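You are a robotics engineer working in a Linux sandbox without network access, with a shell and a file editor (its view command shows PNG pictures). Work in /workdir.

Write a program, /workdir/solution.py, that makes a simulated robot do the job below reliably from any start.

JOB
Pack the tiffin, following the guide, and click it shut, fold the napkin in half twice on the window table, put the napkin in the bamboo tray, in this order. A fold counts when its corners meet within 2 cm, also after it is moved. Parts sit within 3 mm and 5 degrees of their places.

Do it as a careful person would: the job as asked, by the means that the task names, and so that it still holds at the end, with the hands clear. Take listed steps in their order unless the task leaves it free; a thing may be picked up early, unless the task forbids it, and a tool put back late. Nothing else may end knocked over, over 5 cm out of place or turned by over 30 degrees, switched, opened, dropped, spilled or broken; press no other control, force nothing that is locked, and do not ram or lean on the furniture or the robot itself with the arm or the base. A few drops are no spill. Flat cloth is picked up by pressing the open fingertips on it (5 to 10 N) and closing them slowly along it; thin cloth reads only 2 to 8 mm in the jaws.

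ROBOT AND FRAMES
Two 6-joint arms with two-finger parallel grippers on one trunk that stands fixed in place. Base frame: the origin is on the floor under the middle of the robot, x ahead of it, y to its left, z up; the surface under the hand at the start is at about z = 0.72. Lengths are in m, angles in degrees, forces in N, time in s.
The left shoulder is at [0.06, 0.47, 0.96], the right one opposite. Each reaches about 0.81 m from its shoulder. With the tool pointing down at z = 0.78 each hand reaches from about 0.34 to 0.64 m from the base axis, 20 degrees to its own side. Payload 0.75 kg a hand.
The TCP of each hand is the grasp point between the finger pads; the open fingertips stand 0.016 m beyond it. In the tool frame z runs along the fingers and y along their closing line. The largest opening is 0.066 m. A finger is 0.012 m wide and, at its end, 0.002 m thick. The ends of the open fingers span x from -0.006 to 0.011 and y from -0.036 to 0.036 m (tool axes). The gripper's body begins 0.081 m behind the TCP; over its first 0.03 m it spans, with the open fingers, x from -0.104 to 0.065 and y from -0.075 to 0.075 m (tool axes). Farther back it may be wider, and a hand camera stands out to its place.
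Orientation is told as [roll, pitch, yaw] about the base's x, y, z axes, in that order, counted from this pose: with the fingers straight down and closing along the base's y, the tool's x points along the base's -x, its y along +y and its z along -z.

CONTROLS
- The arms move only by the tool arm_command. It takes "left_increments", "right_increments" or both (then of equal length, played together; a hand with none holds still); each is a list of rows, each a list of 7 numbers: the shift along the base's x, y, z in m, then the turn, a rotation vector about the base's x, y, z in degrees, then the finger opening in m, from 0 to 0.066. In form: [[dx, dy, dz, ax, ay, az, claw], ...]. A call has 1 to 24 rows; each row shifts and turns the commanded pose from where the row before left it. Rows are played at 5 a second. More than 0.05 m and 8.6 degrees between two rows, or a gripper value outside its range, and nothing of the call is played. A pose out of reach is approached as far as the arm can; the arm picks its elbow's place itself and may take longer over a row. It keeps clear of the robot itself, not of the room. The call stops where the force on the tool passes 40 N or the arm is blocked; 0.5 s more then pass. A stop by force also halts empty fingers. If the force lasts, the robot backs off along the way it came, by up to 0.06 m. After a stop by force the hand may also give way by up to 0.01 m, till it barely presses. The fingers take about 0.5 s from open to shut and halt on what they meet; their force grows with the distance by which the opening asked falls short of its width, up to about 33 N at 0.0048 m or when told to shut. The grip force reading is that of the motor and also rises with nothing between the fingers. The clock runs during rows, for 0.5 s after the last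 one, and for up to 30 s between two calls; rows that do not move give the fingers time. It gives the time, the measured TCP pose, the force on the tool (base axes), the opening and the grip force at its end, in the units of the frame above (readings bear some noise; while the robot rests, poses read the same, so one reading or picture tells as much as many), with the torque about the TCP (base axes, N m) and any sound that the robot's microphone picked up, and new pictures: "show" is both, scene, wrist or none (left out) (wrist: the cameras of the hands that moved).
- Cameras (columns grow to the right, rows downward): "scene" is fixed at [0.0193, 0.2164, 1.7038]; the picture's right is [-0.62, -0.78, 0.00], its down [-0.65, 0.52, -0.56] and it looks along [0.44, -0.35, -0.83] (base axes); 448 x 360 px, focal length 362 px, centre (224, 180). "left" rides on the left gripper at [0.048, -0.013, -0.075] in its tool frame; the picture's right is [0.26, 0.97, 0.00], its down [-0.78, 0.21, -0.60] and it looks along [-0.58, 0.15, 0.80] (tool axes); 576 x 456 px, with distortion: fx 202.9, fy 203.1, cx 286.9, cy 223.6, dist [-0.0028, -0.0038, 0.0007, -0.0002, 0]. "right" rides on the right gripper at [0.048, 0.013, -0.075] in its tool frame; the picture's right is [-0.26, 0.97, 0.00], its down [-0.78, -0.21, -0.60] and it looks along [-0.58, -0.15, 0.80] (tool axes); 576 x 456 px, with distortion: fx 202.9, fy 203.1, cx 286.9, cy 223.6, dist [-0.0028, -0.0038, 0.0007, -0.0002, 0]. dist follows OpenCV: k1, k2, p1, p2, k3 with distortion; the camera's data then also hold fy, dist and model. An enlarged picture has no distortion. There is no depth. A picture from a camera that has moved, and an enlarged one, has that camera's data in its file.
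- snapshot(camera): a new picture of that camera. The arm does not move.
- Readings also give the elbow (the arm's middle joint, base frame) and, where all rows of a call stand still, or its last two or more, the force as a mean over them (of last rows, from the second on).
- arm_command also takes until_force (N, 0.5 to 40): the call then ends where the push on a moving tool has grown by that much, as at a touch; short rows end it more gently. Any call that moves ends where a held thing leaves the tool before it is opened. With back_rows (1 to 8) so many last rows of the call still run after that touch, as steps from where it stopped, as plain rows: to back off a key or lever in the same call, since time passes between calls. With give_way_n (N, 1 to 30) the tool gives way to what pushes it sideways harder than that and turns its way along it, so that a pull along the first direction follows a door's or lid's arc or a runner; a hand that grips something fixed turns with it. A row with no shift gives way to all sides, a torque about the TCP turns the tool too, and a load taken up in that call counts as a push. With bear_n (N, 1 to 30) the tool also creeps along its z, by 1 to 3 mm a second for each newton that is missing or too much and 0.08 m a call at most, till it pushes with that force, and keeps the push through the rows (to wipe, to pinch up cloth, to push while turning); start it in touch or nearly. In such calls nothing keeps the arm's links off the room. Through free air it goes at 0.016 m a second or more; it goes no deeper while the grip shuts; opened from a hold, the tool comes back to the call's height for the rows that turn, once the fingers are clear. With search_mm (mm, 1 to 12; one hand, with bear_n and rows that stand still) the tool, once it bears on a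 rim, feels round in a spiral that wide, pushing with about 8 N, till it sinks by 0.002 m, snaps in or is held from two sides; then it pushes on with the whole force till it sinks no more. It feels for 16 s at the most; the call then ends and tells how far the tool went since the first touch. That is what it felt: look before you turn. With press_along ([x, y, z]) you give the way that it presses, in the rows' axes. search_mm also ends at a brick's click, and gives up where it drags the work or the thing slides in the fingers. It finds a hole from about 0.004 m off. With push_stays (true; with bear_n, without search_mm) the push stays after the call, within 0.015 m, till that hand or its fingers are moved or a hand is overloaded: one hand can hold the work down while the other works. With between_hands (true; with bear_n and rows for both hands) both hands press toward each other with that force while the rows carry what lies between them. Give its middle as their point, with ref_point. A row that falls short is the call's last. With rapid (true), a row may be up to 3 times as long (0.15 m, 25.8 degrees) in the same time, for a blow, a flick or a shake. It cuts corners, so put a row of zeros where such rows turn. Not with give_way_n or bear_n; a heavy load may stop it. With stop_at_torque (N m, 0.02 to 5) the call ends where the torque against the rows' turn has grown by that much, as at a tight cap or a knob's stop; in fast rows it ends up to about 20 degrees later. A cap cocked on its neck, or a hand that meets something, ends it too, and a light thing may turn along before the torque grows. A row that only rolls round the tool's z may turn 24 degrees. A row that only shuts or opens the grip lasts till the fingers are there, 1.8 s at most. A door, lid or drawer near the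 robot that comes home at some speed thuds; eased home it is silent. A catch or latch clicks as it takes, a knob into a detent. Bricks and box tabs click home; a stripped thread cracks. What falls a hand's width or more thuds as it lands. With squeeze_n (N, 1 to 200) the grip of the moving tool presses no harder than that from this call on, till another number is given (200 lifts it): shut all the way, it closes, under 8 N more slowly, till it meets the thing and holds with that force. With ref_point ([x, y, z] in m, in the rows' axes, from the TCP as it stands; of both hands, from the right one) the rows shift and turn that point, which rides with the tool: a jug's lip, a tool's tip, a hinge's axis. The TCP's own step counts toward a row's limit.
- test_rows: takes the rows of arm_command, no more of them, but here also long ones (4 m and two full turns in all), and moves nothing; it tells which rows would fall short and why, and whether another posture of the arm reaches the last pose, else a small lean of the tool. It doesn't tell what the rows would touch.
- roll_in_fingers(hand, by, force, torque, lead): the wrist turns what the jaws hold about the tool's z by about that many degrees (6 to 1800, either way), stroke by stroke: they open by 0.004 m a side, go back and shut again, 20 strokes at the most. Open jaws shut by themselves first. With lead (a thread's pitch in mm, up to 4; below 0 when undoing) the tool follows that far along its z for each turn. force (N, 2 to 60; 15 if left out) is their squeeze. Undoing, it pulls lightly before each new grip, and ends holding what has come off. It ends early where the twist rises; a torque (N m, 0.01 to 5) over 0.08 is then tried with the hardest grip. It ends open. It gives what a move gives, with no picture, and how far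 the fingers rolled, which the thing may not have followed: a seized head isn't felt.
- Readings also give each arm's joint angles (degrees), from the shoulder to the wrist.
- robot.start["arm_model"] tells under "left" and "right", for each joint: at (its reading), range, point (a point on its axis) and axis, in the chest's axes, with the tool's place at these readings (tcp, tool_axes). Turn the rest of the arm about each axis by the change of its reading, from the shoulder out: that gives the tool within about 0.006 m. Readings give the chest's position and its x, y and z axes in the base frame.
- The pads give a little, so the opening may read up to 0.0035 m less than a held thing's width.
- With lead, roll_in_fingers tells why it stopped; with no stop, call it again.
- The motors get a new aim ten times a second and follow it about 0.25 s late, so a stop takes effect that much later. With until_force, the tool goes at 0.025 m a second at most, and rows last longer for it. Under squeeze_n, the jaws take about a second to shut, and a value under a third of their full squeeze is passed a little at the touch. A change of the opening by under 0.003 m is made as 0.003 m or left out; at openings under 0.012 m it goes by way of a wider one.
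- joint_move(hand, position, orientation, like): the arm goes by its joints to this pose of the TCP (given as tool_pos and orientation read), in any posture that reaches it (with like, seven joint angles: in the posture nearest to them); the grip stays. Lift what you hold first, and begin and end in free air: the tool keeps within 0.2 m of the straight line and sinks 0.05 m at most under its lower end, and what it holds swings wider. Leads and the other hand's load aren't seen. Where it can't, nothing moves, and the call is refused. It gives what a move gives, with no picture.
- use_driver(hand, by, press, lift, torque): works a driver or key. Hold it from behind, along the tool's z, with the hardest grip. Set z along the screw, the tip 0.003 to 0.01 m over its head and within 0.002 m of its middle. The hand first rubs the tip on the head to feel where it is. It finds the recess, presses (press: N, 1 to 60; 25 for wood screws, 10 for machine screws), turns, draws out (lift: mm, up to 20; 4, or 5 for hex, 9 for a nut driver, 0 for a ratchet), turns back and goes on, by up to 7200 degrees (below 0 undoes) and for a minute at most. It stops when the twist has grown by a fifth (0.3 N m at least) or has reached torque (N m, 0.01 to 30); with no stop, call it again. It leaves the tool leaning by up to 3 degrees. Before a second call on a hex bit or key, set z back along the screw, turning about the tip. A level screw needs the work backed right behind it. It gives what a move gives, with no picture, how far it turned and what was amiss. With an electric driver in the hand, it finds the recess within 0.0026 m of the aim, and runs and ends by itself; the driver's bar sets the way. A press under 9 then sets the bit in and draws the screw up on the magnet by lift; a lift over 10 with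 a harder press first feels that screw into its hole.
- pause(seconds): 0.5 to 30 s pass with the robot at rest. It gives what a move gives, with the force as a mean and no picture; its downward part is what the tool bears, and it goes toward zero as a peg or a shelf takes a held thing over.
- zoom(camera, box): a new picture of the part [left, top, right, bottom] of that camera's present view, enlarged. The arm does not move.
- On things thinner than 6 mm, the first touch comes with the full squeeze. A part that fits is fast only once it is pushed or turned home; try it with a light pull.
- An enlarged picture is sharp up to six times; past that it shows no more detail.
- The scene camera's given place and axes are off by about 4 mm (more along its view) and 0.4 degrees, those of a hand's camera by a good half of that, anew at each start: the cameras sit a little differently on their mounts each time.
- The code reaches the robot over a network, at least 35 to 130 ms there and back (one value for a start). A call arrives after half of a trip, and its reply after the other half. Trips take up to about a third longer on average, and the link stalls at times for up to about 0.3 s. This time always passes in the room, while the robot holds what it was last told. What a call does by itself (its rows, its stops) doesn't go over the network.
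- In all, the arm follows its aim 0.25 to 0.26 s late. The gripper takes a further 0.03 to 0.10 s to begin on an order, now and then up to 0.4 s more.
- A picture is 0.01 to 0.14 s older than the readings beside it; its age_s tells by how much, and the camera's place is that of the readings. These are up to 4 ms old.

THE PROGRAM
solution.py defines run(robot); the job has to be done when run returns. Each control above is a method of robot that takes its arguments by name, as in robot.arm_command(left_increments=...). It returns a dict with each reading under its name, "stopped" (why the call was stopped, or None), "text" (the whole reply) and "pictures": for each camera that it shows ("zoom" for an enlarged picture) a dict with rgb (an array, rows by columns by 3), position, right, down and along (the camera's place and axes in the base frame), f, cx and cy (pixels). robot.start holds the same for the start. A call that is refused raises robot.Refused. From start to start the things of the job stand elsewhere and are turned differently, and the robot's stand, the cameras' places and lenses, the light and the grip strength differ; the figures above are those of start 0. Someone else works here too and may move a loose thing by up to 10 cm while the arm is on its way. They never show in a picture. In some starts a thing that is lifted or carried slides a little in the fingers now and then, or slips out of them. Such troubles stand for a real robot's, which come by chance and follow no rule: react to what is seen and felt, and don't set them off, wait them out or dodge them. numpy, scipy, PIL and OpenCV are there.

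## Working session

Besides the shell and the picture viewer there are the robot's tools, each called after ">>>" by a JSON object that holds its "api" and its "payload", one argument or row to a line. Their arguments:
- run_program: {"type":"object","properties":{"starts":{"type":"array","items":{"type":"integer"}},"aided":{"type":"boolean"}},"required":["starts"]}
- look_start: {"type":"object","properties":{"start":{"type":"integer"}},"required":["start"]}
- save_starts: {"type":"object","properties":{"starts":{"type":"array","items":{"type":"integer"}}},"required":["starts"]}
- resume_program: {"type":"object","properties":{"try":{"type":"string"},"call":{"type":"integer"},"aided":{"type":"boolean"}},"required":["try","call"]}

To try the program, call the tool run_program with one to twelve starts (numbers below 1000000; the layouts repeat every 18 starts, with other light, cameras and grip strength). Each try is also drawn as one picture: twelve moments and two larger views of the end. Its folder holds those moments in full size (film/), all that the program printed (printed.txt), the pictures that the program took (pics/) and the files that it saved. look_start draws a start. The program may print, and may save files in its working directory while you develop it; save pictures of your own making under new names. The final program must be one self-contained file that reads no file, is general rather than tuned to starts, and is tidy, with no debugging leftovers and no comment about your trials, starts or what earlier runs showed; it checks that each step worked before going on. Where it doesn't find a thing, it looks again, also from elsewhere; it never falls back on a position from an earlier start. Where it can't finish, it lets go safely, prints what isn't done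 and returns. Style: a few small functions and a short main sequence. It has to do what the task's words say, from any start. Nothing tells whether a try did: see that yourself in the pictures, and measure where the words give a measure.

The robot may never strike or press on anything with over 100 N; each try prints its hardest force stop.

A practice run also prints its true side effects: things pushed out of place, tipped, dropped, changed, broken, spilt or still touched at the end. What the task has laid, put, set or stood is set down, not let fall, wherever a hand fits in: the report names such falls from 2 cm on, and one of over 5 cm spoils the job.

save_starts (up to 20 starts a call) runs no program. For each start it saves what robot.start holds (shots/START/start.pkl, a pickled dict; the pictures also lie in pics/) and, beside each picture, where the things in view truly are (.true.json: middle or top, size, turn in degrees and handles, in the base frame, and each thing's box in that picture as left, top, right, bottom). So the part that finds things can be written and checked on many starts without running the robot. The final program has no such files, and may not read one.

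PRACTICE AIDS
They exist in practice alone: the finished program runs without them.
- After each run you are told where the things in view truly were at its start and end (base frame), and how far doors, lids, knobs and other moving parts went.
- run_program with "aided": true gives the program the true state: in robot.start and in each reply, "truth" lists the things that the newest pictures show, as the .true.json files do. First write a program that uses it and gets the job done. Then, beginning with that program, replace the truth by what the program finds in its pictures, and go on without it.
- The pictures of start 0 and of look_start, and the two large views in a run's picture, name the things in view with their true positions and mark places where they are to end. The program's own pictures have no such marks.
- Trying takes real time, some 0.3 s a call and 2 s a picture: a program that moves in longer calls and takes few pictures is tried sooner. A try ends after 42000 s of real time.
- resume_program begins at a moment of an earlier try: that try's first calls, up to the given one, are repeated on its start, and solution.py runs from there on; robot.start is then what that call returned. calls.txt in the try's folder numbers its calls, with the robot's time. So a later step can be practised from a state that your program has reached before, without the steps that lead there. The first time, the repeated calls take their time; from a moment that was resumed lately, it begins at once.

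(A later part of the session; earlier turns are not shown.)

```bash
cd /workdir && cat src/30_view.py src/40_calib.py src/55_survey.py; cat t_tif.py
```

```text
# ---------------------------------------------------------------- pictures

# One finger in tool axes, y counted outward from the jaw's face: its outline, and the
# three straight edges that the hand camera sees against the room.
FINGER_PARTS = ([(0.009, 0, 0.016), (-0.001, 0, 0.016), (0.009, 0.002, 0.016),
                 (-0.023, 0.004, -0.055), (0.019, 0.003, -0.036), (0.019, 0.021, -0.036)],
                [(0.026, 0.003, -0.041), (0.026, 0.028, -0.041), (-0.021, 0.004, -0.05), (0.026, 0.006, -0.06),
                 (0.026, 0.028, -0.06), (-0.018, 0.005, -0.078), (0.018, 0.028, -0.074)])
FINGER_EDGES = np.array([[(-0.0011, -0.0006, 0.0144), (-0.0209, 0.0045, -0.0447)],
                         [(0.0087, -0.0003, 0.0153), (-0.0005, -0.0007, 0.0144)],
                         [(0.0083, 0.0018, 0.0155), (0.0170, 0.0168, -0.0247)]])


def finger_points(points, side, width):
    return (np.asarray(points) + [0, width / 2, 0]) * [1, side, 1]


class View:
    """A picture without distortion, and the true place of its camera."""

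    def __init__(self, picture, arm=None):
        self.f, self.middle = picture["f"], np.array([picture["cx"], picture["cy"]]) - 0.5
        rgb = np.asarray(picture["rgb"], np.float32)
        if picture.get("dist") is not None:
            lens = [np.array([[self.f, 0, self.middle[0]], [0, fy, self.middle[1]], [0, 0, 1]])
                    for fy in (picture.get("fy", self.f), self.f)]
            rgb = cv2.undistort(rgb, lens[0], np.array(picture["dist"], float), None, lens[1])
        self.rgb = cv2.GaussianBlur(rgb, (0, 0), 0.7)
        self.pos = np.array(picture["position"], float)
        self.rot = Rotation.from_matrix(np.transpose([picture[k] for k in ("right", "down", "along")])).as_matrix()
        self.free = np.zeros(rgb.shape[:2], np.float32)
        self.free[3:-3, 3:-3] = 1
        self.layers = np.dstack([self.tints(), 0.5 * self.warmth(), 0.25 * np.log(self.light() + 20)])
        self.arm = arm
        if arm:
            self.q, self.width = arm.q, arm.width
            pos, rot, _ = arm.forward(self.q)
            self.seat = (self.pos - pos) @ rot, rot.T @ self.rot
            self.place(arm.offsets, arm.mount)
            for side in (-1, 1):
                for part in FINGER_PARTS:
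                    self.hide(self.from_tool(finger_points(part, side, self.width)), self.f / 50)

    def place(self, offsets, mount):
        self.tcp, self.tool, _ = self.arm.forward(self.q + offsets)
        self.pos = self.tcp + self.tool @ (self.seat[0] + mount[:3])
        self.rot = self.tool @ turn(mount[3:]) @ self.seat[1]

    def from_tool(self, points):
        return self.tcp + points @ self.tool.T

    def project(self, points):
        local = (points - self.pos) @ self.rot
        return self.f * local[..., :2] / np.maximum(local[..., 2:], 1e-3) + self.middle

    def ground(self, pixels, z):
        """Where the rays of these pixels meet the level z."""
        flat = (np.asarray(pixels) - self.middle) / self.f
        rays = np.concatenate([flat, np.ones_like(flat[..., :1])], -1) @ self.rot.T
        return self.pos + rays * (z - self.pos[2]) / np.minimum(rays[..., 2:], -1e-3)

    def hide(self, points, margin=0):
        """Mark what lies behind the hull of these points as not seen."""
        hull = cv2.convexHull(np.int32(np.clip(self.project(points), -3000, 3000)))
        cv2.fillConvexPoly(self.free, hull, 0)
        cv2.polylines(self.free, [hull], True, 0, 1 + int(2 * margin))

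    def light(self):
        return self.rgb.mean(2)

    def warmth(self):
        """From about -0.3 (the board) over 0 (steel) and 0.4 (wood) to 0.7 (a laddoo)."""
        return (self.rgb[..., 0] - self.rgb[..., 2]) / (self.rgb[..., 0] + self.rgb[..., 2] + 10)

    def tints(self):
        """Red against blue and green against both, in units of the light around."""
        red, green, blue = np.moveaxis(self.rgb, 2, 0)
        around = cv2.blur(self.light(), (31, 31)) + 30
        return np.dstack([(red - blue) / around, (2 * green - red - blue) / around])


def look(arm):
    """A new view from a hand's camera."""
    return View(arm.robot.snapshot(camera=arm.side)["pictures"][arm.side], arm)


def overview(robot, centre, half):
    """An enlarged view from the scene camera of what lies this near to a point."""
    scene = View(robot.start["pictures"]["scene"])
    pixels = scene.project(centre + half * np.array([heading(a) for a in np.arange(8) * np.pi / 4]))
    size = scene.rgb.shape[1::-1]
    box = [*np.clip(pixels.min(0), 0, size), *np.clip(pixels.max(0), 0, size)]
    return View(robot.zoom(camera="scene", box=[float(side) for side in box])["pictures"]["zoom"])


def sample(image, pixels):
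    """An image's values at pixels of any shape; zero outside it."""
    if image.ndim == 3:
        return np.stack([sample(image[..., k], pixels) for k in range(image.shape[2])], -1)
    return map_coordinates(image, [pixels[..., 1], pixels[..., 0]], order=1)


def normals(pixels, inside):
    """Unit normals of a convex outline in a picture, pointing away from a pixel inside."""
    along = np.gradient(pixels, axis=0)
    across = unit(along[:, ::-1] * [1, -1] + 1e-9)
    return across * np.sign(((pixels - inside) * across).sum(1, keepdims=True))


def find_edges(image, pixels, outward, reach, least):
    """The steepest step within reach of each pixel along its normal, and whether it is clear.

    A grey image has to rise outward. In a view's layers any change counts, but growing light less.
    """
    steps = np.arange(-reach - 1.5, reach + 1.6, 0.5)
    profile = sample(image, pixels[:, None] + outward[:, None] * steps[:, None])
    rise = profile[:, 4:] - profile[:, :-4]
    if rise.ndim == 3:
        rise[..., -1] = np.minimum(rise[..., -1], 0.4 * rise[..., -1])
        rise = np.linalg.norm(rise, axis=2)
    best, rows = rise[:, 1:-1].argmax(1) + 1, np.arange(len(pixels))
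    before, peak, after = rise[rows, best - 1], rise[rows, best], rise[rows, best + 1]
    shift = steps[best + 2] + 0.25 * (after - before) / np.maximum(2 * peak - before - after, 1e-6)
    clear = (peak > least) & (peak >= np.maximum(before, after))
    return pixels + outward * np.where(clear, shift, 0)[:, None], clear


def finger_marks(view, reach):
    """Points on the fingers' edges in tool axes, the pixels that show them, and their normals."""
    points, found, across, light = [], [], [], view.light()
    for side in (-1, 1):
        inside = view.project(view.from_tool(finger_points((0.002, 0.003, -0.005), side, view.width)))
        for (a, b), count in zip(FINGER_EDGES, (10, 4, 10)):
            edge = finger_points(a + (b - a) * np.linspace(0.2, 0.8, count)[:, None], side, view.width)
            pixels = view.project(view.from_tool(edge))
            outward = normals(pixels, inside)
            pixels, clear = find_edges(np.sqrt(light), pixels, outward, reach, 1.0)
            points.append(edge[clear]), found.append(pixels[clear]), across.append(outward[clear])
    return np.vstack(points), np.vstack(found), np.vstack(across)


# ---------------------------------------------------------------- calibration

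class Plan:
    """A grid on the table; pictures are laid on it as seen from above."""

    def __init__(self, centre, half, cell):
        half = np.broadcast_to(half, 2)
        self.cell = cell
        self.xy = np.stack(np.meshgrid(*[c + np.arange(-h, h, cell) for c, h in zip(centre, half)], indexing="ij"), -1)

    def lay(self, view, image, z):
        """An image on this grid at level z, and where the view really sees it."""
        pixels = np.float32(view.project(np.dstack([self.xy, np.broadcast_to(z, self.xy.shape[:2])])))
        return [cv2.remap(np.float32(layer), pixels, None, cv2.INTER_LINEAR) for layer in (image, view.free)]

    def stencil(self, half, yaw=0.0):
        """Coordinates along and across a heading, on a patch of this grid."""
        steps = np.arange(-int(half / self.cell), int(half / self.cell) + 1) * self.cell
        x, y = np.meshgrid(steps, steps, indexing="ij")
        return x * np.cos(yaw) + y * np.sin(yaw), y * np.cos(yaw) - x * np.sin(yaw)

    def best(self, score):
        index = np.unravel_index(score.argmax(), score.shape)
        return self.xy[index], float(score[index])


def mean_under(image, shape):
    return cv2.filter2D(np.float32(image), -1, np.float32(shape / np.abs(shape).sum()), borderType=cv2.BORDER_CONSTANT)


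def find_board(view):
    """The board's x, y and turn, to a centimetre or so, or None."""
    plan, found = Plan((0.5, -0.3), (0.45, 0.8), 0.005), []
    warmth, seen = plan.lay(view, view.warmth(), BOARD_Z)
    blue = seen * (warmth < -0.12)
    for yaw in np.radians(np.arange(-30, 31, 2)):
        along, across = plan.stencil(0.4, yaw)
        beyond = np.maximum(np.abs(along) - BOARD_HALF[0], np.abs(across) - BOARD_HALF[1])
        score = mean_under(blue - 0.2 * seen * (warmth > 0.1), beyond < 0) - mean_under(blue, (beyond > 0) & (beyond < 0.04))
        xy, value = plan.best(score)
        found.append((value, *xy, yaw))
    return np.array(max(found)[1:]) if max(found)[0] > 0.1 else None


def on_board(board, points):
    return points @ turn(board[2] * UP).T + at(board, 0)


def board_marks(view, board, reach):
    """Points on the board's outline in its own axes, the pixels that show them, and their normals."""
    points, found, across = [], [], []
    warmth, tint, inside = view.warmth(), view.tints()[..., 0], view.project(at(board, BOARD_Z))
    camera = (view.pos - at(board, 0)) @ turn(board[2] * UP)
    for axis, side in ((0, -1), (0, 1), (1, -1), (1, 1)):
        along = np.arange(0.01 - BOARD_HALF[1 - axis], BOARD_HALF[1 - axis], 0.008)
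        edge = np.full((len(along), 3), TABLE_Z if side * camera[axis] > BOARD_HALF[axis] else BOARD_Z)
        edge[:, axis], edge[:, 1 - axis] = side * BOARD_HALF[axis], along
        pixels = view.project(on_board(board, edge))
        outward = normals(pixels, inside)
        pixels, clear = find_edges(np.clip(warmth, -0.15, 0.15) if reach > 8 else tint, pixels, outward, reach, 0.1)
        for step in (-5, -3, 3, 5):
            beside = pixels + step * outward
            clear &= (np.sign(step) * sample(warmth, beside) > 0.04) & (sample(view.free, beside) > 0.5)
        points.append(edge[clear]), found.append(pixels[clear]), across.append(outward[clear])
    return np.vstack(points), np.vstack(found), np.vstack(across)


def disc(radius):
    return cv2.getStructuringElement(cv2.MORPH_ELLIPSE, (2 * int(radius) + 1,) * 2)


def check_marks(view):
    """The pixels of the middles of the napkin's red checks."""
    plan = Plan((0.42, 0.1), 0.27, 0.001)
    rgb, seen = plan.lay(view, view.rgb, TABLE_Z)
    tone = cv2.GaussianBlur((rgb @ [1, -2, 1]) / (rgb.sum(2) + 20), (0, 0), 4)
    clear = cv2.erode(np.uint8(seen > 0.5), disc(11), borderValue=0) > 0
    i, j = np.nonzero(clear & (tone == cv2.dilate(tone, disc(10))) & (tone > np.maximum(0.08, cv2.erode(tone, disc(16)) + 0.06)))
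    sides = np.array([[tone[i + 2, j], tone[i, j + 2]], [tone[i - 2, j], tone[i, j - 2]]])
    points = np.c_[plan.xy[i, j] + 0.001 * ((sides[0] - sides[1]) / (2 * tone[i, j] - sides.sum(0))).T, np.full(len(i), TABLE_Z)]
    return view.project(points[np.linalg.norm(points - view.pos, axis=1) < 2 * (view.pos[2] - TABLE_Z)])


def calibrate(views, board, reaches=(30, 20, 12, 6, 3, 3)):
    """Fit the arms' joint offsets, their cameras' mounts and the board's place to these views.

    They show the board's edges and the fingers; some also show the same checks of the napkin.
    """
    arms = list(dict.fromkeys(view.arm for view in views))
    spread = np.r_[0.02, 0.02, 0.05, np.tile(np.r_[np.radians([1.5, 1.5, 1.5, 3, 3, 3]), [0.002] * 6], len(arms))]
    x = np.r_[board, *[np.r_[arm.offsets, arm.mount] for arm in arms]]
    first, readings = np.r_[board, np.zeros(len(x) - 3)], [view.arm.forward(view.q)[0] for view in views]

    def place(x):
        for arm, values in zip(arms, x[3:].reshape(-1, 2, 6)):
            arm.offsets, arm.mount = values
        for view in views:
            view.place(view.arm.offsets, view.arm.mount)
        return np.vstack([view.ground(pixels, TABLE_Z + 0.001)[:, :2] for view, pixels in zip(views, checks)])

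    def misfit(x):
        spots = place(x)
        misses = [(spots[pairs[:, 0]] - spots[pairs[:, 1]]).ravel() / 0.005]
        for view, (rim, fingers) in zip(views, marks):
            for points, (_, pixels, outward) in ((on_board(x[:3], rim[0]), rim), (view.from_tool(fingers[0]), fingers)):
                misses.append(((view.project(points) - pixels) * outward).sum(1))
        miss, strays = np.concatenate(misses), np.ravel([view.tcp for view in views]) - np.ravel(readings)
        return np.r_[(x - first) / spread, strays / 0.006, miss / (1 + (8 * miss / reach) ** 2) ** 0.25]

    for reach in reaches:
        checks = [check_marks(view) if reach < 8 and len(arms) > 1 else np.zeros((0, 2)) for view in views]
        pairs = cKDTree(place(x)).query_pairs(0.012, output_type="ndarray")
        marks = [(board_marks(view, x[:3], reach), finger_marks(view, min(reach, 12))) for view in views]
        x = least_squares(misfit, x, x_scale=spread, max_nfev=12).x
    return x[:3], sum(len(rim[0]) for rim, _ in marks), float(np.median(np.abs(misfit(x))))

# Per view: its place from the board's middle, its height, the hand's turn and lean in degrees, the opening.
BOARD_VIEWS = [(0.02, 0.17, 0.98, 0, -15, 0.066), (0.02, -0.12, 0.98, 0, -15, 0.04), (-0.03, -0.12, 0.93, -70, 0, 0.066),
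               (-0.03, -0.02, 0.93, -100, 0, 0.04), (-0.05, 0.05, 0.93, 80, 0, 0.066), (0.02, 0.2, 0.92, 20, 0, 0.04)]
MORE_VIEWS = [(0.08, 0.3, 0.94, 30, 10, 0.066), (0.0, 0.3, 0.94, -40, 0, 0.066), (0.1, 0.05, 0.94, 0, 0, 0.066),
              (-0.08, 0.05, 0.94, 0, 0, 0.066), (0.03, -0.25, 0.94, -20, 0, 0.066)]


def survey_board(arm, board, places=BOARD_VIEWS):
    views = []
    for x, y, z, yaw, lean, arm.opening in places:
        rot = hand_pose(*np.radians([yaw, lean, yaw]))
        arm.move(*arm.reaching(at(board[:2] + [x, y], z) + rot @ TIP, rot))
        views.append(look(arm))
    return views


def take_stock(arm):
    """Find the board, calibrate the arm on it, and find all things there; give also the views."""
    board = find_board(View(arm.robot.snapshot(camera="scene")["pictures"]["scene"]))
    views = survey_board(arm, board)
    bench = Bench(arm, calibrate(views, board)[0])
    for places in ([], MORE_VIEWS):
        more, bench.things = survey_board(arm, bench.board, places), []
        for kind, shape in SHAPES.items():
            bench.things += bench.search(kind, views + more, bench.board[:2] + [0.02, 0.05], (0.29, 0.45), bench.things)[:shape.count]
        missing = [kind for kind, shape in SHAPES.items() if len(bench.all(kind)) < shape.count]
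        if not missing:
            return bench, views
    raise Trouble(f"not all is to be found: {', '.join(missing)}")
mm=lambda v,k=0:(np.array(v)*1e3).round(k).astype(float if k else int).tolist()
def nearest(d,t): return min(d.true(t.kind),key=lambda o:np.linalg.norm(d.thing(o).pos-t.pos))
def report(d,kinds=('red tin','roti','green tin','laddoo','lid')):
    y=np.array(d.true('yellow tin')[0]['centre']); Rm=turn(D(d.true('blue board')[0]['yaw']+90)*UP); out=[]
    for k in kinds:
        for o in d.true(k):
            e=(np.array(o['centre'])-y)@Rm
            if np.hypot(*e[:2])<.05: out.append('%s%s'%(k[:2],mm(e[:2] if k in('roti','laddoo') else e))+('y%d'%np.degrees(wrap(D(o['yaw']+90)-d.board[2],np.pi)) if k=='roti' else '')+('t%d'%o['tilt'] if o['tilt'] else ''))
    return ('Y%s '%mm(y[:2])+' '.join(out)).replace(', ',',')
def tif_hooks(d,verbose=False):
    R=d.R; p=lambda *a:print(*[str(k).replace(', ',',') for k in a],end=' ')
    def dbg(tag,*a):
        if DRY: return
        if tag=='gripped': p(a[0].thing.kind,'y%d l%d'%(np.degrees(bearing(-R.rot[:,0])),np.degrees(np.arccos(-R.rot[2,2]))),'t=%.0f'%R.reply['t'])
        if tag=='held': h=a[0]; p('held',mm(h.pos-TIP),'%.1f'%a[1].support,'t%d'%nearest(d,a[1])['tilt'])
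        if tag=='confirm' and (a[1].support<.55 or gap(a[0].pos,a[1].pos)>.006): p('<%s %.2f moved %d>'%(a[0].kind,a[1].support,1e3*gap(a[0].pos,a[1].pos)))
        if tag=='down': p('dn',mm(R.pos-a[1]))
        if verbose and tag in('down','open') and a[0].thing.kind=='laddoo': d.look(); p(tag,report(d,['laddoo']),'|')
        if tag=='press' and 'heard' in R.reply['text']: p('snap',a[0])
        if tag=='inspect':
            t=a[0]; print('seen',*[mm(((k.pos-t[0].pos)@turn(d.board[2]*UP))[:2]) for k in t[1:]],report(d,[t[-1].kind]))
    globals().update(DEBUG=dbg,nap=lambda *a:None); hook(d)
def stock(d):
    if DRY:
        tb=d.true('blue board')[0]; d.board=np.r_[tb['centre'][:2],D(tb['yaw']+90)]; Thing.fit=lambda s,*a,**k:s; Hold.firm=lambda s:True; Bench.confirm=lambda *a:True
        B=Bench(d.R,d.board); B.things=[d.thing(o) for o in d.T if o['name'] in NAME]; inner=press_home; globals()['press_home']=lambda *a:inner(*a) or True
        for t in B.things: t.pos[2]=max(t.pos[2],TABLE_Z+t.shape.height)
        inner2=take
        def tk(B,t,p,r,w): print('[%s %d w%d y%d l%d]'%(t.kind[:2],1e3*room(B,t,(p,r),w),w*1e3,np.degrees(bearing(-r[:,0])),np.degrees(np.arccos(min(1,-r[2,2])))),end=' '); return inner2(B,t,p,r,w)
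        globals()['take']=tk
        if os.environ.get('MOVE'): B.all('yellow tin')[0].pos[:2]+=eval(os.environ['MOVE'])
        return B
    B,d.V=take_stock(d.R); d.board=B.board
    for e in d.log: e['tag']='survey'
    print('stock err',mm(max(gap(t.pos,d.thing(nearest(d,t)).pos) for t in B.things))); return B
```

```bash
cd /workdir && cat src/60_tiffin.py
```

```text
# ---------------------------------------------------------------- handling

# wall: how far from its middle a thing is pinched; level: the fingertips' height over its origin;
# widths: what the jaws read on it; squeeze: the force to hold it with; lean: the best lean of the hand;
# play: how far it may sit from where it was taken, in tool axes (three shifts and three turns).
Grip = namedtuple("Grip", "wall level openings widths squeeze lean play")
TIN_GRIP = Grip(0.055, -0.024, (0.024, 0.014), (0.001, 0.008), 200, 0, (0.01, 0.01, 0.002, 0.02, 0.02, 0.02))
GRIPS = {
    "red tin": TIN_GRIP, "green tin": TIN_GRIP,
    "lid": Grip(0, 0.009, (0.045,), (0.014, 0.030), 200, 0, (0.01, 0.001, 0.002, 0.01, 0.03, 0.01)),
    "roti": Grip(0, -0.001, (0.038, 0.030), (0.014, 0.027), 8, 0, (0.01, 0.001, 0.0003, 0.002, 0.005, 0.01)),
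    "laddoo": Grip(0, -0.002, (0.054, 0.043), (0.028, 0.040), 8, 0.26, (0.01, 0.0005, 0.002, 0.01, 0.01, 0.01)),
}


def hand_points(opening):
    """Points on the fingers, the gripper's body and the cameras in tool axes, and the room that each needs."""
    fingers = [(0.004 + x * (0.006 + 0.3 * up), side * (opening / 2 + y * (0.002 + 0.3 * up)), 0.016 - up)
               for up in np.arange(0, 0.08, 0.006) for x in (-1, 0, 1) for y in (0, 1) for side in (-1, 1)]
    body = [(x, y, z) for x in np.linspace(-0.104, 0.065, 9) for y in np.linspace(-0.075, 0.075, 7) for z in (-0.081, -0.11)]
    body += [(x, y, z) for x, z in ((0.065, -0.07), (0.035, -0.06), (-0.16, -0.13)) for y in (-0.02, 0.01, 0.04)]
    return np.array(fingers + body), np.r_[np.zeros(len(fingers)), np.full(len(body), 0.005)]


def room(bench, thing, pose, opening):
    """The least gap between the hand at a pose and all but this thing."""
    points, needs = hand_points(opening)
    points = pose[0] + points @ pose[1].T
    gaps = [other.distance(points) for other in bench.things if other is not thing and gap(other.pos, pose[0]) < 0.3]
    local, own = [(p - at(bench.board, TABLE_Z)) @ turn(bench.board[2] * UP) for p in (points, thing.pos)]
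    foot = max(0.195, own[0] + 0.03)                                  # the guide leans back behind the board
    gaps += [0.87 * (foot + 0.55 * local[:, 2] - local[:, 0]), local[:, 2]]
    return (np.min(gaps, 0) - needs).min()


def away(rot):
    """The way by which a hand comes and goes: along its fingers, but steeper if they lean far."""
    return unit(UP - rot[2, 1] * rot[:, 1] - rot[:, 2])


def feasible(bench, thing, pose, opening):
    """Whether the hand can come to a pose, touching nothing but with the very fingertips."""
    way = [(pose[0] + back * away(pose[1]), pose[1]) for back in (0, 0.02, 0.05, 0.09)]
    return (all(room(bench, thing, step, opening) > least for step, least in zip(way, (-0.004, 0, 0, 0)))
            and all(bench.arm.posture(*step, 0.02) is not None for step in way))


def inner_pose(food, point, yaw, tin):
    """The hand's orientation at a point in a tin: it leans clear of the wall."""
    outward, share = bearing(point - tin.pos), min(1.0, gap(point, tin.pos) / 0.022)
    if food.kind == "roti":
        return hand_pose(wrap(yaw, np.pi), 0.07 * share, outward)
    return hand_pose(outward, GRIPS[food.kind].lean * share, outward)


def plan_grasp(bench, thing, goal=None):
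    """The best pose and opening to take a thing, or None; with a goal, such that it can be set down level there."""
    arm, grip, plans = bench.arm, GRIPS[thing.kind], []
    for tin in bench.things:
        if tin.kind.endswith("tin") and thing in bench.contents(tin):
            return *tip_pose(thing.pos + grip.level * UP, inner_pose(thing, thing.pos, thing.yaw, tin)), grip.openings[-1]
    yaws = thing.yaw + np.arange(0, 2 * np.pi, np.pi if thing.kind == "roti" else np.pi / 10)
    leans = np.arange(0, 0.25 if goal is not None and thing.kind == "roti" else 0.95, 0.1)
    for yaw, wall, lean in product(yaws, {grip.wall, -grip.wall}, leans):
        tip = thing.pos + wall * heading(yaw + np.pi / 2) + grip.level * UP
        for side in (0,) if not lean else np.arange(4) * np.pi / 2 if thing.small and lean < 0.45 else (0, np.pi):
            pose, tilt = tip_pose(tip, hand_pose(yaw, lean, yaw + side)), gap(lean * heading(side), (grip.lean, 0))
            twist = abs(wrap(yaw - bearing(tip - arm.shoulder))) + 0.5 * abs(wrap(yaw - bearing(-arm.rot[:, 0])))
            plans += [(min(room(bench, thing, pose, opening), 0.006) + 0.15 * opening - 0.012 * tilt - 0.0006 * twist, pose, opening)
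                      for opening in grip.openings]
    for _, (pos, rot), opening in sorted(plans, key=lambda plan: -plan[0]):
        arrives = goal is None or thing.small or arm.posture(pos + goal - thing.pos + 0.03 * UP, rot, 0.06) is not None
        if arrives and feasible(bench, thing, (pos, rot), opening):
            return pos, rot, opening
    return None


def travel(bench, pos, rot):
    """Go up, across above everything, and down to a pose."""
    arm, height = bench.arm, max(thing.pos[2] + thing.shape.top for thing in bench.things) + 0.055
    if gap(arm.pos, pos) > 0.04 or np.linalg.norm(turn_between(arm.rot, rot)) > 0.3:
        if arm.tip[2] < height - 0.015:
            arm.move(*arm.reaching(at(arm.tip, height), arm.rot))
        arm.move(*arm.reaching(at(pos + rot @ TIP, max(height, (pos + rot @ TIP)[2])), rot))
    arm.move(pos, rot, within=0.002)


def look_down(bench, point, height, turned=0.0):
    """A view from the hand's camera, set right above a point."""
    arm, yaw = bench.arm, bearing(point - bench.arm.shoulder) + turned
    spot = arm.shoulder + limited(at(point + 0.005 * heading(yaw) - arm.shoulder, 0), 0.62)
    arm.opening = OPEN
    travel(bench, *arm.reaching(at(spot, height), hand_pose(yaw)))
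    return look(arm)


def recover(bench, thing):
    """Look for a thing from above: round where it was, and then all over the board."""
    height = max(other.pos[2] + other.shape.top for other in bench.things) + 0.1
    views = [look_down(bench, thing.pos, height, turned) for turned in (0, 1.2)]
    sighting = bench.seek(thing, views, 0.2)
    if not sighting:
        sighting = bench.seek(thing, views + survey_board(bench.arm, bench.board), 0.5)
    if not sighting:
        raise Trouble(f"the {thing.kind} is not to be found")
    bench.update(thing, sighting)


def inspect(bench, tin, *foods):
    """Look straight down on a tin, and see where it and these things in it are."""
    view = look_down(bench, tin.pos, tin.pos[2] + 0.055)
    for thing in (tin, *foods):
        if not bench.confirm(thing, view):
            recover(bench, thing)
    DEBUG("inspect", (tin, *foods))


class Hold:
    """A thing in the fingers, and where it sits in them."""

    def __init__(self, arm, thing):
        self.arm, self.thing, self.grip = arm, thing, GRIPS[thing.kind]
        self.pos, self.rot = (thing.pos - arm.pos) @ arm.rot, arm.rot.T @ thing.rot
        self.pos[1], self.upright = np.sign(self.pos[1]) * self.grip.wall, arm.rot

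    def firm(self):
        return self.grip.widths[0] < self.arm.width < self.grip.widths[1]

    def check(self):
        if not self.firm():
            raise Mishap(f"the {self.thing.kind} is not in the fingers")

    def measure(self):
        """Look where it sits now; give the view, with the thing blotted out."""
        self.check()
        view = look(self.arm)
        seen = Thing(self.thing.kind, view.from_tool(self.pos))
        seen.rot = view.tool @ self.rot
        if seen.fit([view], np.array(self.grip.play), view.tool).support > 0.2:
            self.pos = (seen.pos - view.tcp) @ view.tool
        DEBUG("held", self, seen)
        view.hide(np.vstack([seen.points(), seen.points() - (not seen.small) * seen.shape.height * UP]), 4)
        return view

    def pose(self, goal, rot):
        """The hand's pose, turned so, that brings the thing's foot to where it stands at goal."""
        return goal - rot @ self.pos + limited(self.thing.shape.height * at(rot @ self.rot @ UP, 0), 0.003), rot


def take(bench, thing, pos, rot, opening):
    """Go to a thing, see that it is still there, and lift it; tell whether it was."""
    arm, grip = bench.arm, GRIPS[thing.kind]
    arm.opening = opening
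    for rise in (0.05, 0.0):
        planned, yaw = thing.pos, thing.yaw
        travel(bench, pos + (rise + thing.shape.top - grip.level + 0.012) * away(rot), rot)
        if not bench.confirm(thing, look(arm)):
            recover(bench, thing)
            return False
        spin = (thing.kind == "roti") * wrap(thing.yaw - yaw, np.pi)
        if gap(thing.pos, planned) > 0.008 or abs(spin) > 0.15:
            return False
        pos, rot = thing.pos + turn(spin * UP) @ (pos - planned), turn(spin * UP) @ rot
    arm.move(pos + 0.012 * away(rot), rot, step=0.012, within=0.0015)
    arm.move(pos, rot, step=0.006, within=0.0012)
    arm.grip(0.0, squeeze_n=grip.squeeze)
    bench.hold = Hold(arm, thing)
    DEBUG("gripped", bench.hold, pos)
    arm.move(pos + 0.04 * away(rot), rot, step=0.012)
    bench.hold.check()
    return True


def set_down(bench, goal, rot, clear, opening, drop=-0.002, shake=0.0):
    """Lower the held thing from so far above its goal, shake it into its seat, open the fingers and draw them out."""
    arm, hold = bench.arm, bench.hold
    pos, rot = hold.pose(goal, rot)
    arm.move(pos + clear * UP, rot, step=0.012, within=0.001)
    arm.move(pos + max(drop, 0.003) * UP, rot, step=0.005, within=0.0008)
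    if drop < 0.003:
        arm.move(pos + drop * UP, rot, step=0.003)
    if shake:
        arm.follow([(pos + drop * UP + shift, rot) for shift in [*ring(shake, 0, 10), shake * heading(0), 0, 0]])
    hold.check()
    DEBUG("down", hold, pos)
    bench.hold, hold.thing.pos, hold.thing.rot = None, goal, turn(bearing(rot @ hold.rot[:, 0]) * UP)
    arm.grip(opening, 3)
    DEBUG("open", hold, pos)
    arm.follow([(pos + drop * UP + rise * away(rot), rot) for rise in (0.003, 0.006, 0.01, 0.015, 0.022, 0.032, 0.045, 0.06)])


def free_spots(bench, thing):
    """Places on the board in easy reach: first the near ones with room all round."""
    xs, ys = (np.linspace(-half, half, int(half / 0.01)) for half in BOARD_HALF - thing.shape.radius - 0.03)
    grid = on_board(bench.board, np.array([(x, y, BOARD_Z) for x in xs for y in ys]))
    spots = np.array([spot for spot in grid if 0.33 < gap(spot, bench.arm.shoulder) < (0.61 if thing.small else 0.53)])
    others = [other for other in bench.things if other is not thing and other not in bench.contents(thing)]
    roomy = np.minimum(np.min([other.distance(spots) for other in others], 0), thing.shape.radius + 0.07)
    return spots[np.argsort(0.05 * np.linalg.norm(spots - thing.pos, axis=1) - roomy)], others


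def put_aside(bench):
    """Set the held thing down on a free part of the board, so that it stands level."""
    hold, shoulder = bench.hold, bench.arm.shoulder
    for spot in free_spots(bench, hold.thing)[0]:
        goal = spot + hold.thing.shape.height * UP
        rot = turn(hold.thing.small * wrap(bearing(goal - shoulder) - bearing(hold.thing.pos - shoulder)) * UP) @ hold.upright
        rot = hand_pose(bearing(goal - shoulder)) if hold.thing.kind == "laddoo" else rot
        if feasible(bench, hold.thing, hold.pose(goal, rot), hold.grip.openings[0]):
            travel(bench, *hold.pose(goal + 0.03 * UP, rot))
            return set_down(bench, goal, rot, 0.012, hold.grip.openings[0])
    raise Trouble(f"there is no room to put down the {hold.thing.kind}")


def drag_stack(bench, tin, thing):
    """Pinch the top tin's rim and draw the stack away from a thing."""
    arm, (spots, others) = bench.arm, free_spots(bench, tin)
    for spot in spots:
        way = at(tin.pos, BOARD_Z) + np.linspace(0.1, 1, 10)[:, None] * at(spot - tin.pos, 0)
        if gap(spot, tin.pos) < 0.14 and gap(spot, thing.pos) > gap(tin.pos, thing.pos) + 0.03 and min(other.distance(way).min() for other in others) > TIN_RADIUS:
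            break
    else:
        raise Trouble("there is no room to move the tiffin to")
    shift, arm.opening = at(spot - tin.pos, 0), 0.024
    pos, rot = tip_pose(tin.pos + 0.055 * unit(shift) - 0.012 * UP, hand_pose(wrap(bearing(shift) + np.pi / 2, np.pi)))
    travel(bench, pos + 0.025 * UP, rot)
    arm.move(pos, rot, step=0.008, within=0.002)
    arm.grip(0.0, squeeze_n=200)
    arm.move(pos + shift, rot, step=0.005)
    arm.grip(0.024, 2)
    arm.move(arm.pos + 0.05 * UP, step=0.01)
    bench.update(tin, Thing(tin.kind, tin.pos + shift))
    inspect(bench, tin)


def fetch(bench, thing, goal, stack):
    """Get a thing into the fingers; where it is hard to get at, look again, and move it or the stack."""
    sure = False
    for _ in range(8):
        if bench.hold:
            return bench.hold
        if plan := plan_grasp(bench, thing, goal):
            take(bench, thing, *plan)
        elif not sure:
            recover(bench, thing)
        elif plan := plan_grasp(bench, thing):
            if take(bench, thing, *plan):
                put_aside(bench)
        elif stack.kind != "yellow tin" and gap(stack.pos, thing.pos) < 0.25:
            drag_stack(bench, stack, thing)
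        else:
            break
        sure = not plan
    raise Mishap(f"the {thing.kind} cannot be taken")


def regain(bench):
    """After a mishap: go up, and if the held thing has got away, look for it."""
    arm, hold = bench.arm, bench.hold
    arm.grip(arm.opening, 2)
    below = arm.pos + arm.rot @ hold.pos if hold else None
    arm.move(*arm.reaching(arm.tip - 0.04 * arm.rot[:, 2], arm.rot))
    if hold and not hold.firm():
        bench.hold, thing = None, hold.thing
        thing.pos = at(below, BOARD_Z + thing.shape.height)
        recover(bench, thing)


def persist(step, bench, thing, *place):
    """Repeat a step till it is seen to have worked."""
    for _ in range(6):
        try:
            if step(bench, thing, *place):
                return
        except Mishap as mishap:
            print(f"{thing.kind}: {mishap}; trying again")
            regain(bench)
    raise Trouble(f"the {thing.kind} is not in its place")


# ---------------------------------------------------------------- the tiffin

# Per piece: its place in the tin, in the board's axes, and how high over its middle the fingertips have to stay.
ROTI_SLOTS = [(0, 0.024, -0.005), (0, -0.024, -0.005), (0, 0, 0.01)]
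LADDOO_SLOTS = [(0.0195 * x, 0.0195 * y, 0.001) for x, y in ((1, -1), (-1, 1), (1, 1), (-1, -1))]


def seat(tier, base):
    """Where a tin or the lid sits on the tin below it."""
    return base.pos + (tier.shape.height - NESTING) * UP


def press_home(bench, tier):
    """Press on the middle of a tin's floor, or on the lid's knob; tell whether it is heard to catch."""
    arm, outward = bench.arm, unit(at(tier.pos - bench.arm.shoulder, 0))
    level = tier.pos[2] + (tier.shape.top if tier.kind == "lid" else FLOOR - tier.shape.height)
    down = -UP - 0.25 * outward                 # the soft arm would slide outward under a push straight down
    arm.opening = 0.008
    pos, rot = arm.reaching(at(tier.pos, level), hand_pose(bearing(outward)))
    travel(bench, pos + 0.006 * UP, rot)
    for force in (8, 16, 23, 30):
        reply = play({arm: [[0] * 6 + [arm.opening]] * 7}, bear_n=force, press_along=list(unit(down)))
        DEBUG("press", force, pos)
        if "heard: snap" in reply["text"]:
            break
    for _ in range(6):
        if arm.pos[2] < pos[2] + 0.02:
            play({arm: [[*(-0.008 * down), 0, 0, 0, arm.opening]] * 4})
    return "heard: snap" in reply["text"]


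def stack(bench, tier, base):
    """Set a tin or the lid on the top tin and press it home."""
    hold = fetch(bench, tier, seat(tier, base), base)
    rot = hand_pose(bearing(base.pos - bench.arm.shoulder))
    aside = rot @ ([0.02, -0.14, 0.06] if hold.pos[1] >= 0 else [0, 0.12, 0.06])     # from here the base is in sight
    travel(bench, *bench.arm.reaching(hold.pose(seat(tier, base) - aside, rot)[0] + rot @ TIP, rot))
    if not bench.confirm(base, hold.measure()):
        put_aside(bench)
        recover(bench, base)
        return False
    bench.arm.move(*hold.pose(seat(tier, base) + 0.035 * UP, hold.upright))
    hold.measure()
    set_down(bench, seat(tier, base), hold.upright, 0.012, hold.grip.openings[-1], shake=0.003)
    inspect(bench, tier)
    if gap(tier.pos, base.pos) > 0.006 or not press_home(bench, tier):
        return False
    bench.things = [thing for thing in bench.things if thing is tier or gap(thing.pos, tier.pos) > 0.05]
    return True


def pack(bench, food, tin, slot):
    """Lay a roti or a laddoo at its place in a tin."""
    offset, yaw = turn(bench.board[2] * UP) @ at(slot, food.shape.height + FLOOR - tin.shape.height), bench.board[2]
    hold = fetch(bench, food, tin.pos + offset, tin)
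    rot, planned = inner_pose(food, tin.pos + offset, yaw, tin), tin.pos
    travel(bench, *hold.pose(tin.pos + 0.055 * UP, rot))
    if not bench.confirm(tin, hold.measure()):
        put_aside(bench)
        recover(bench, tin)
    if not bench.hold or gap(tin.pos, planned) > 0.008:
        return False
    drop = np.clip(slot[2] + TIP[2] - hold.pos[2], 0, 0.015)
    set_down(bench, tin.pos + offset, rot, food.shape.height + food.shape.top, hold.grip.openings[-1], drop)
    inspect(bench, tin, food)
    food.tries += 1
    return gap(food.pos, tin.pos + offset) < (0.003 if food.tries < 3 and any(slot[:2]) else 0.012)


def next_food(bench, kind, tin):
    """The nearest loose piece that is easy to take."""
    loose = sorted(set(bench.all(kind)) - set(bench.contents(tin)), key=lambda food: gap(food.pos, bench.arm.shoulder))
    return next((food for food in loose if plan_grasp(bench, food, tin.pos)), loose[0])


def pack_tiffin(bench):
    """Follow the guide: the red tin, three rotis, the green tin, four laddoos, the lid."""
    (yellow,), (red,), (green,), (lid,) = map(bench.all, ("yellow tin", "red tin", "green tin", "lid"))
    inspect(bench, yellow)
    for tin, base, kind, slots in ((red, yellow, "roti", ROTI_SLOTS), (green, red, "laddoo", LADDOO_SLOTS)):
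        persist(stack, bench, tin, base)
        for slot in slots:
            persist(pack, bench, next_food(bench, kind, tin), tin, slot)
    persist(stack, bench, lid, green)
```

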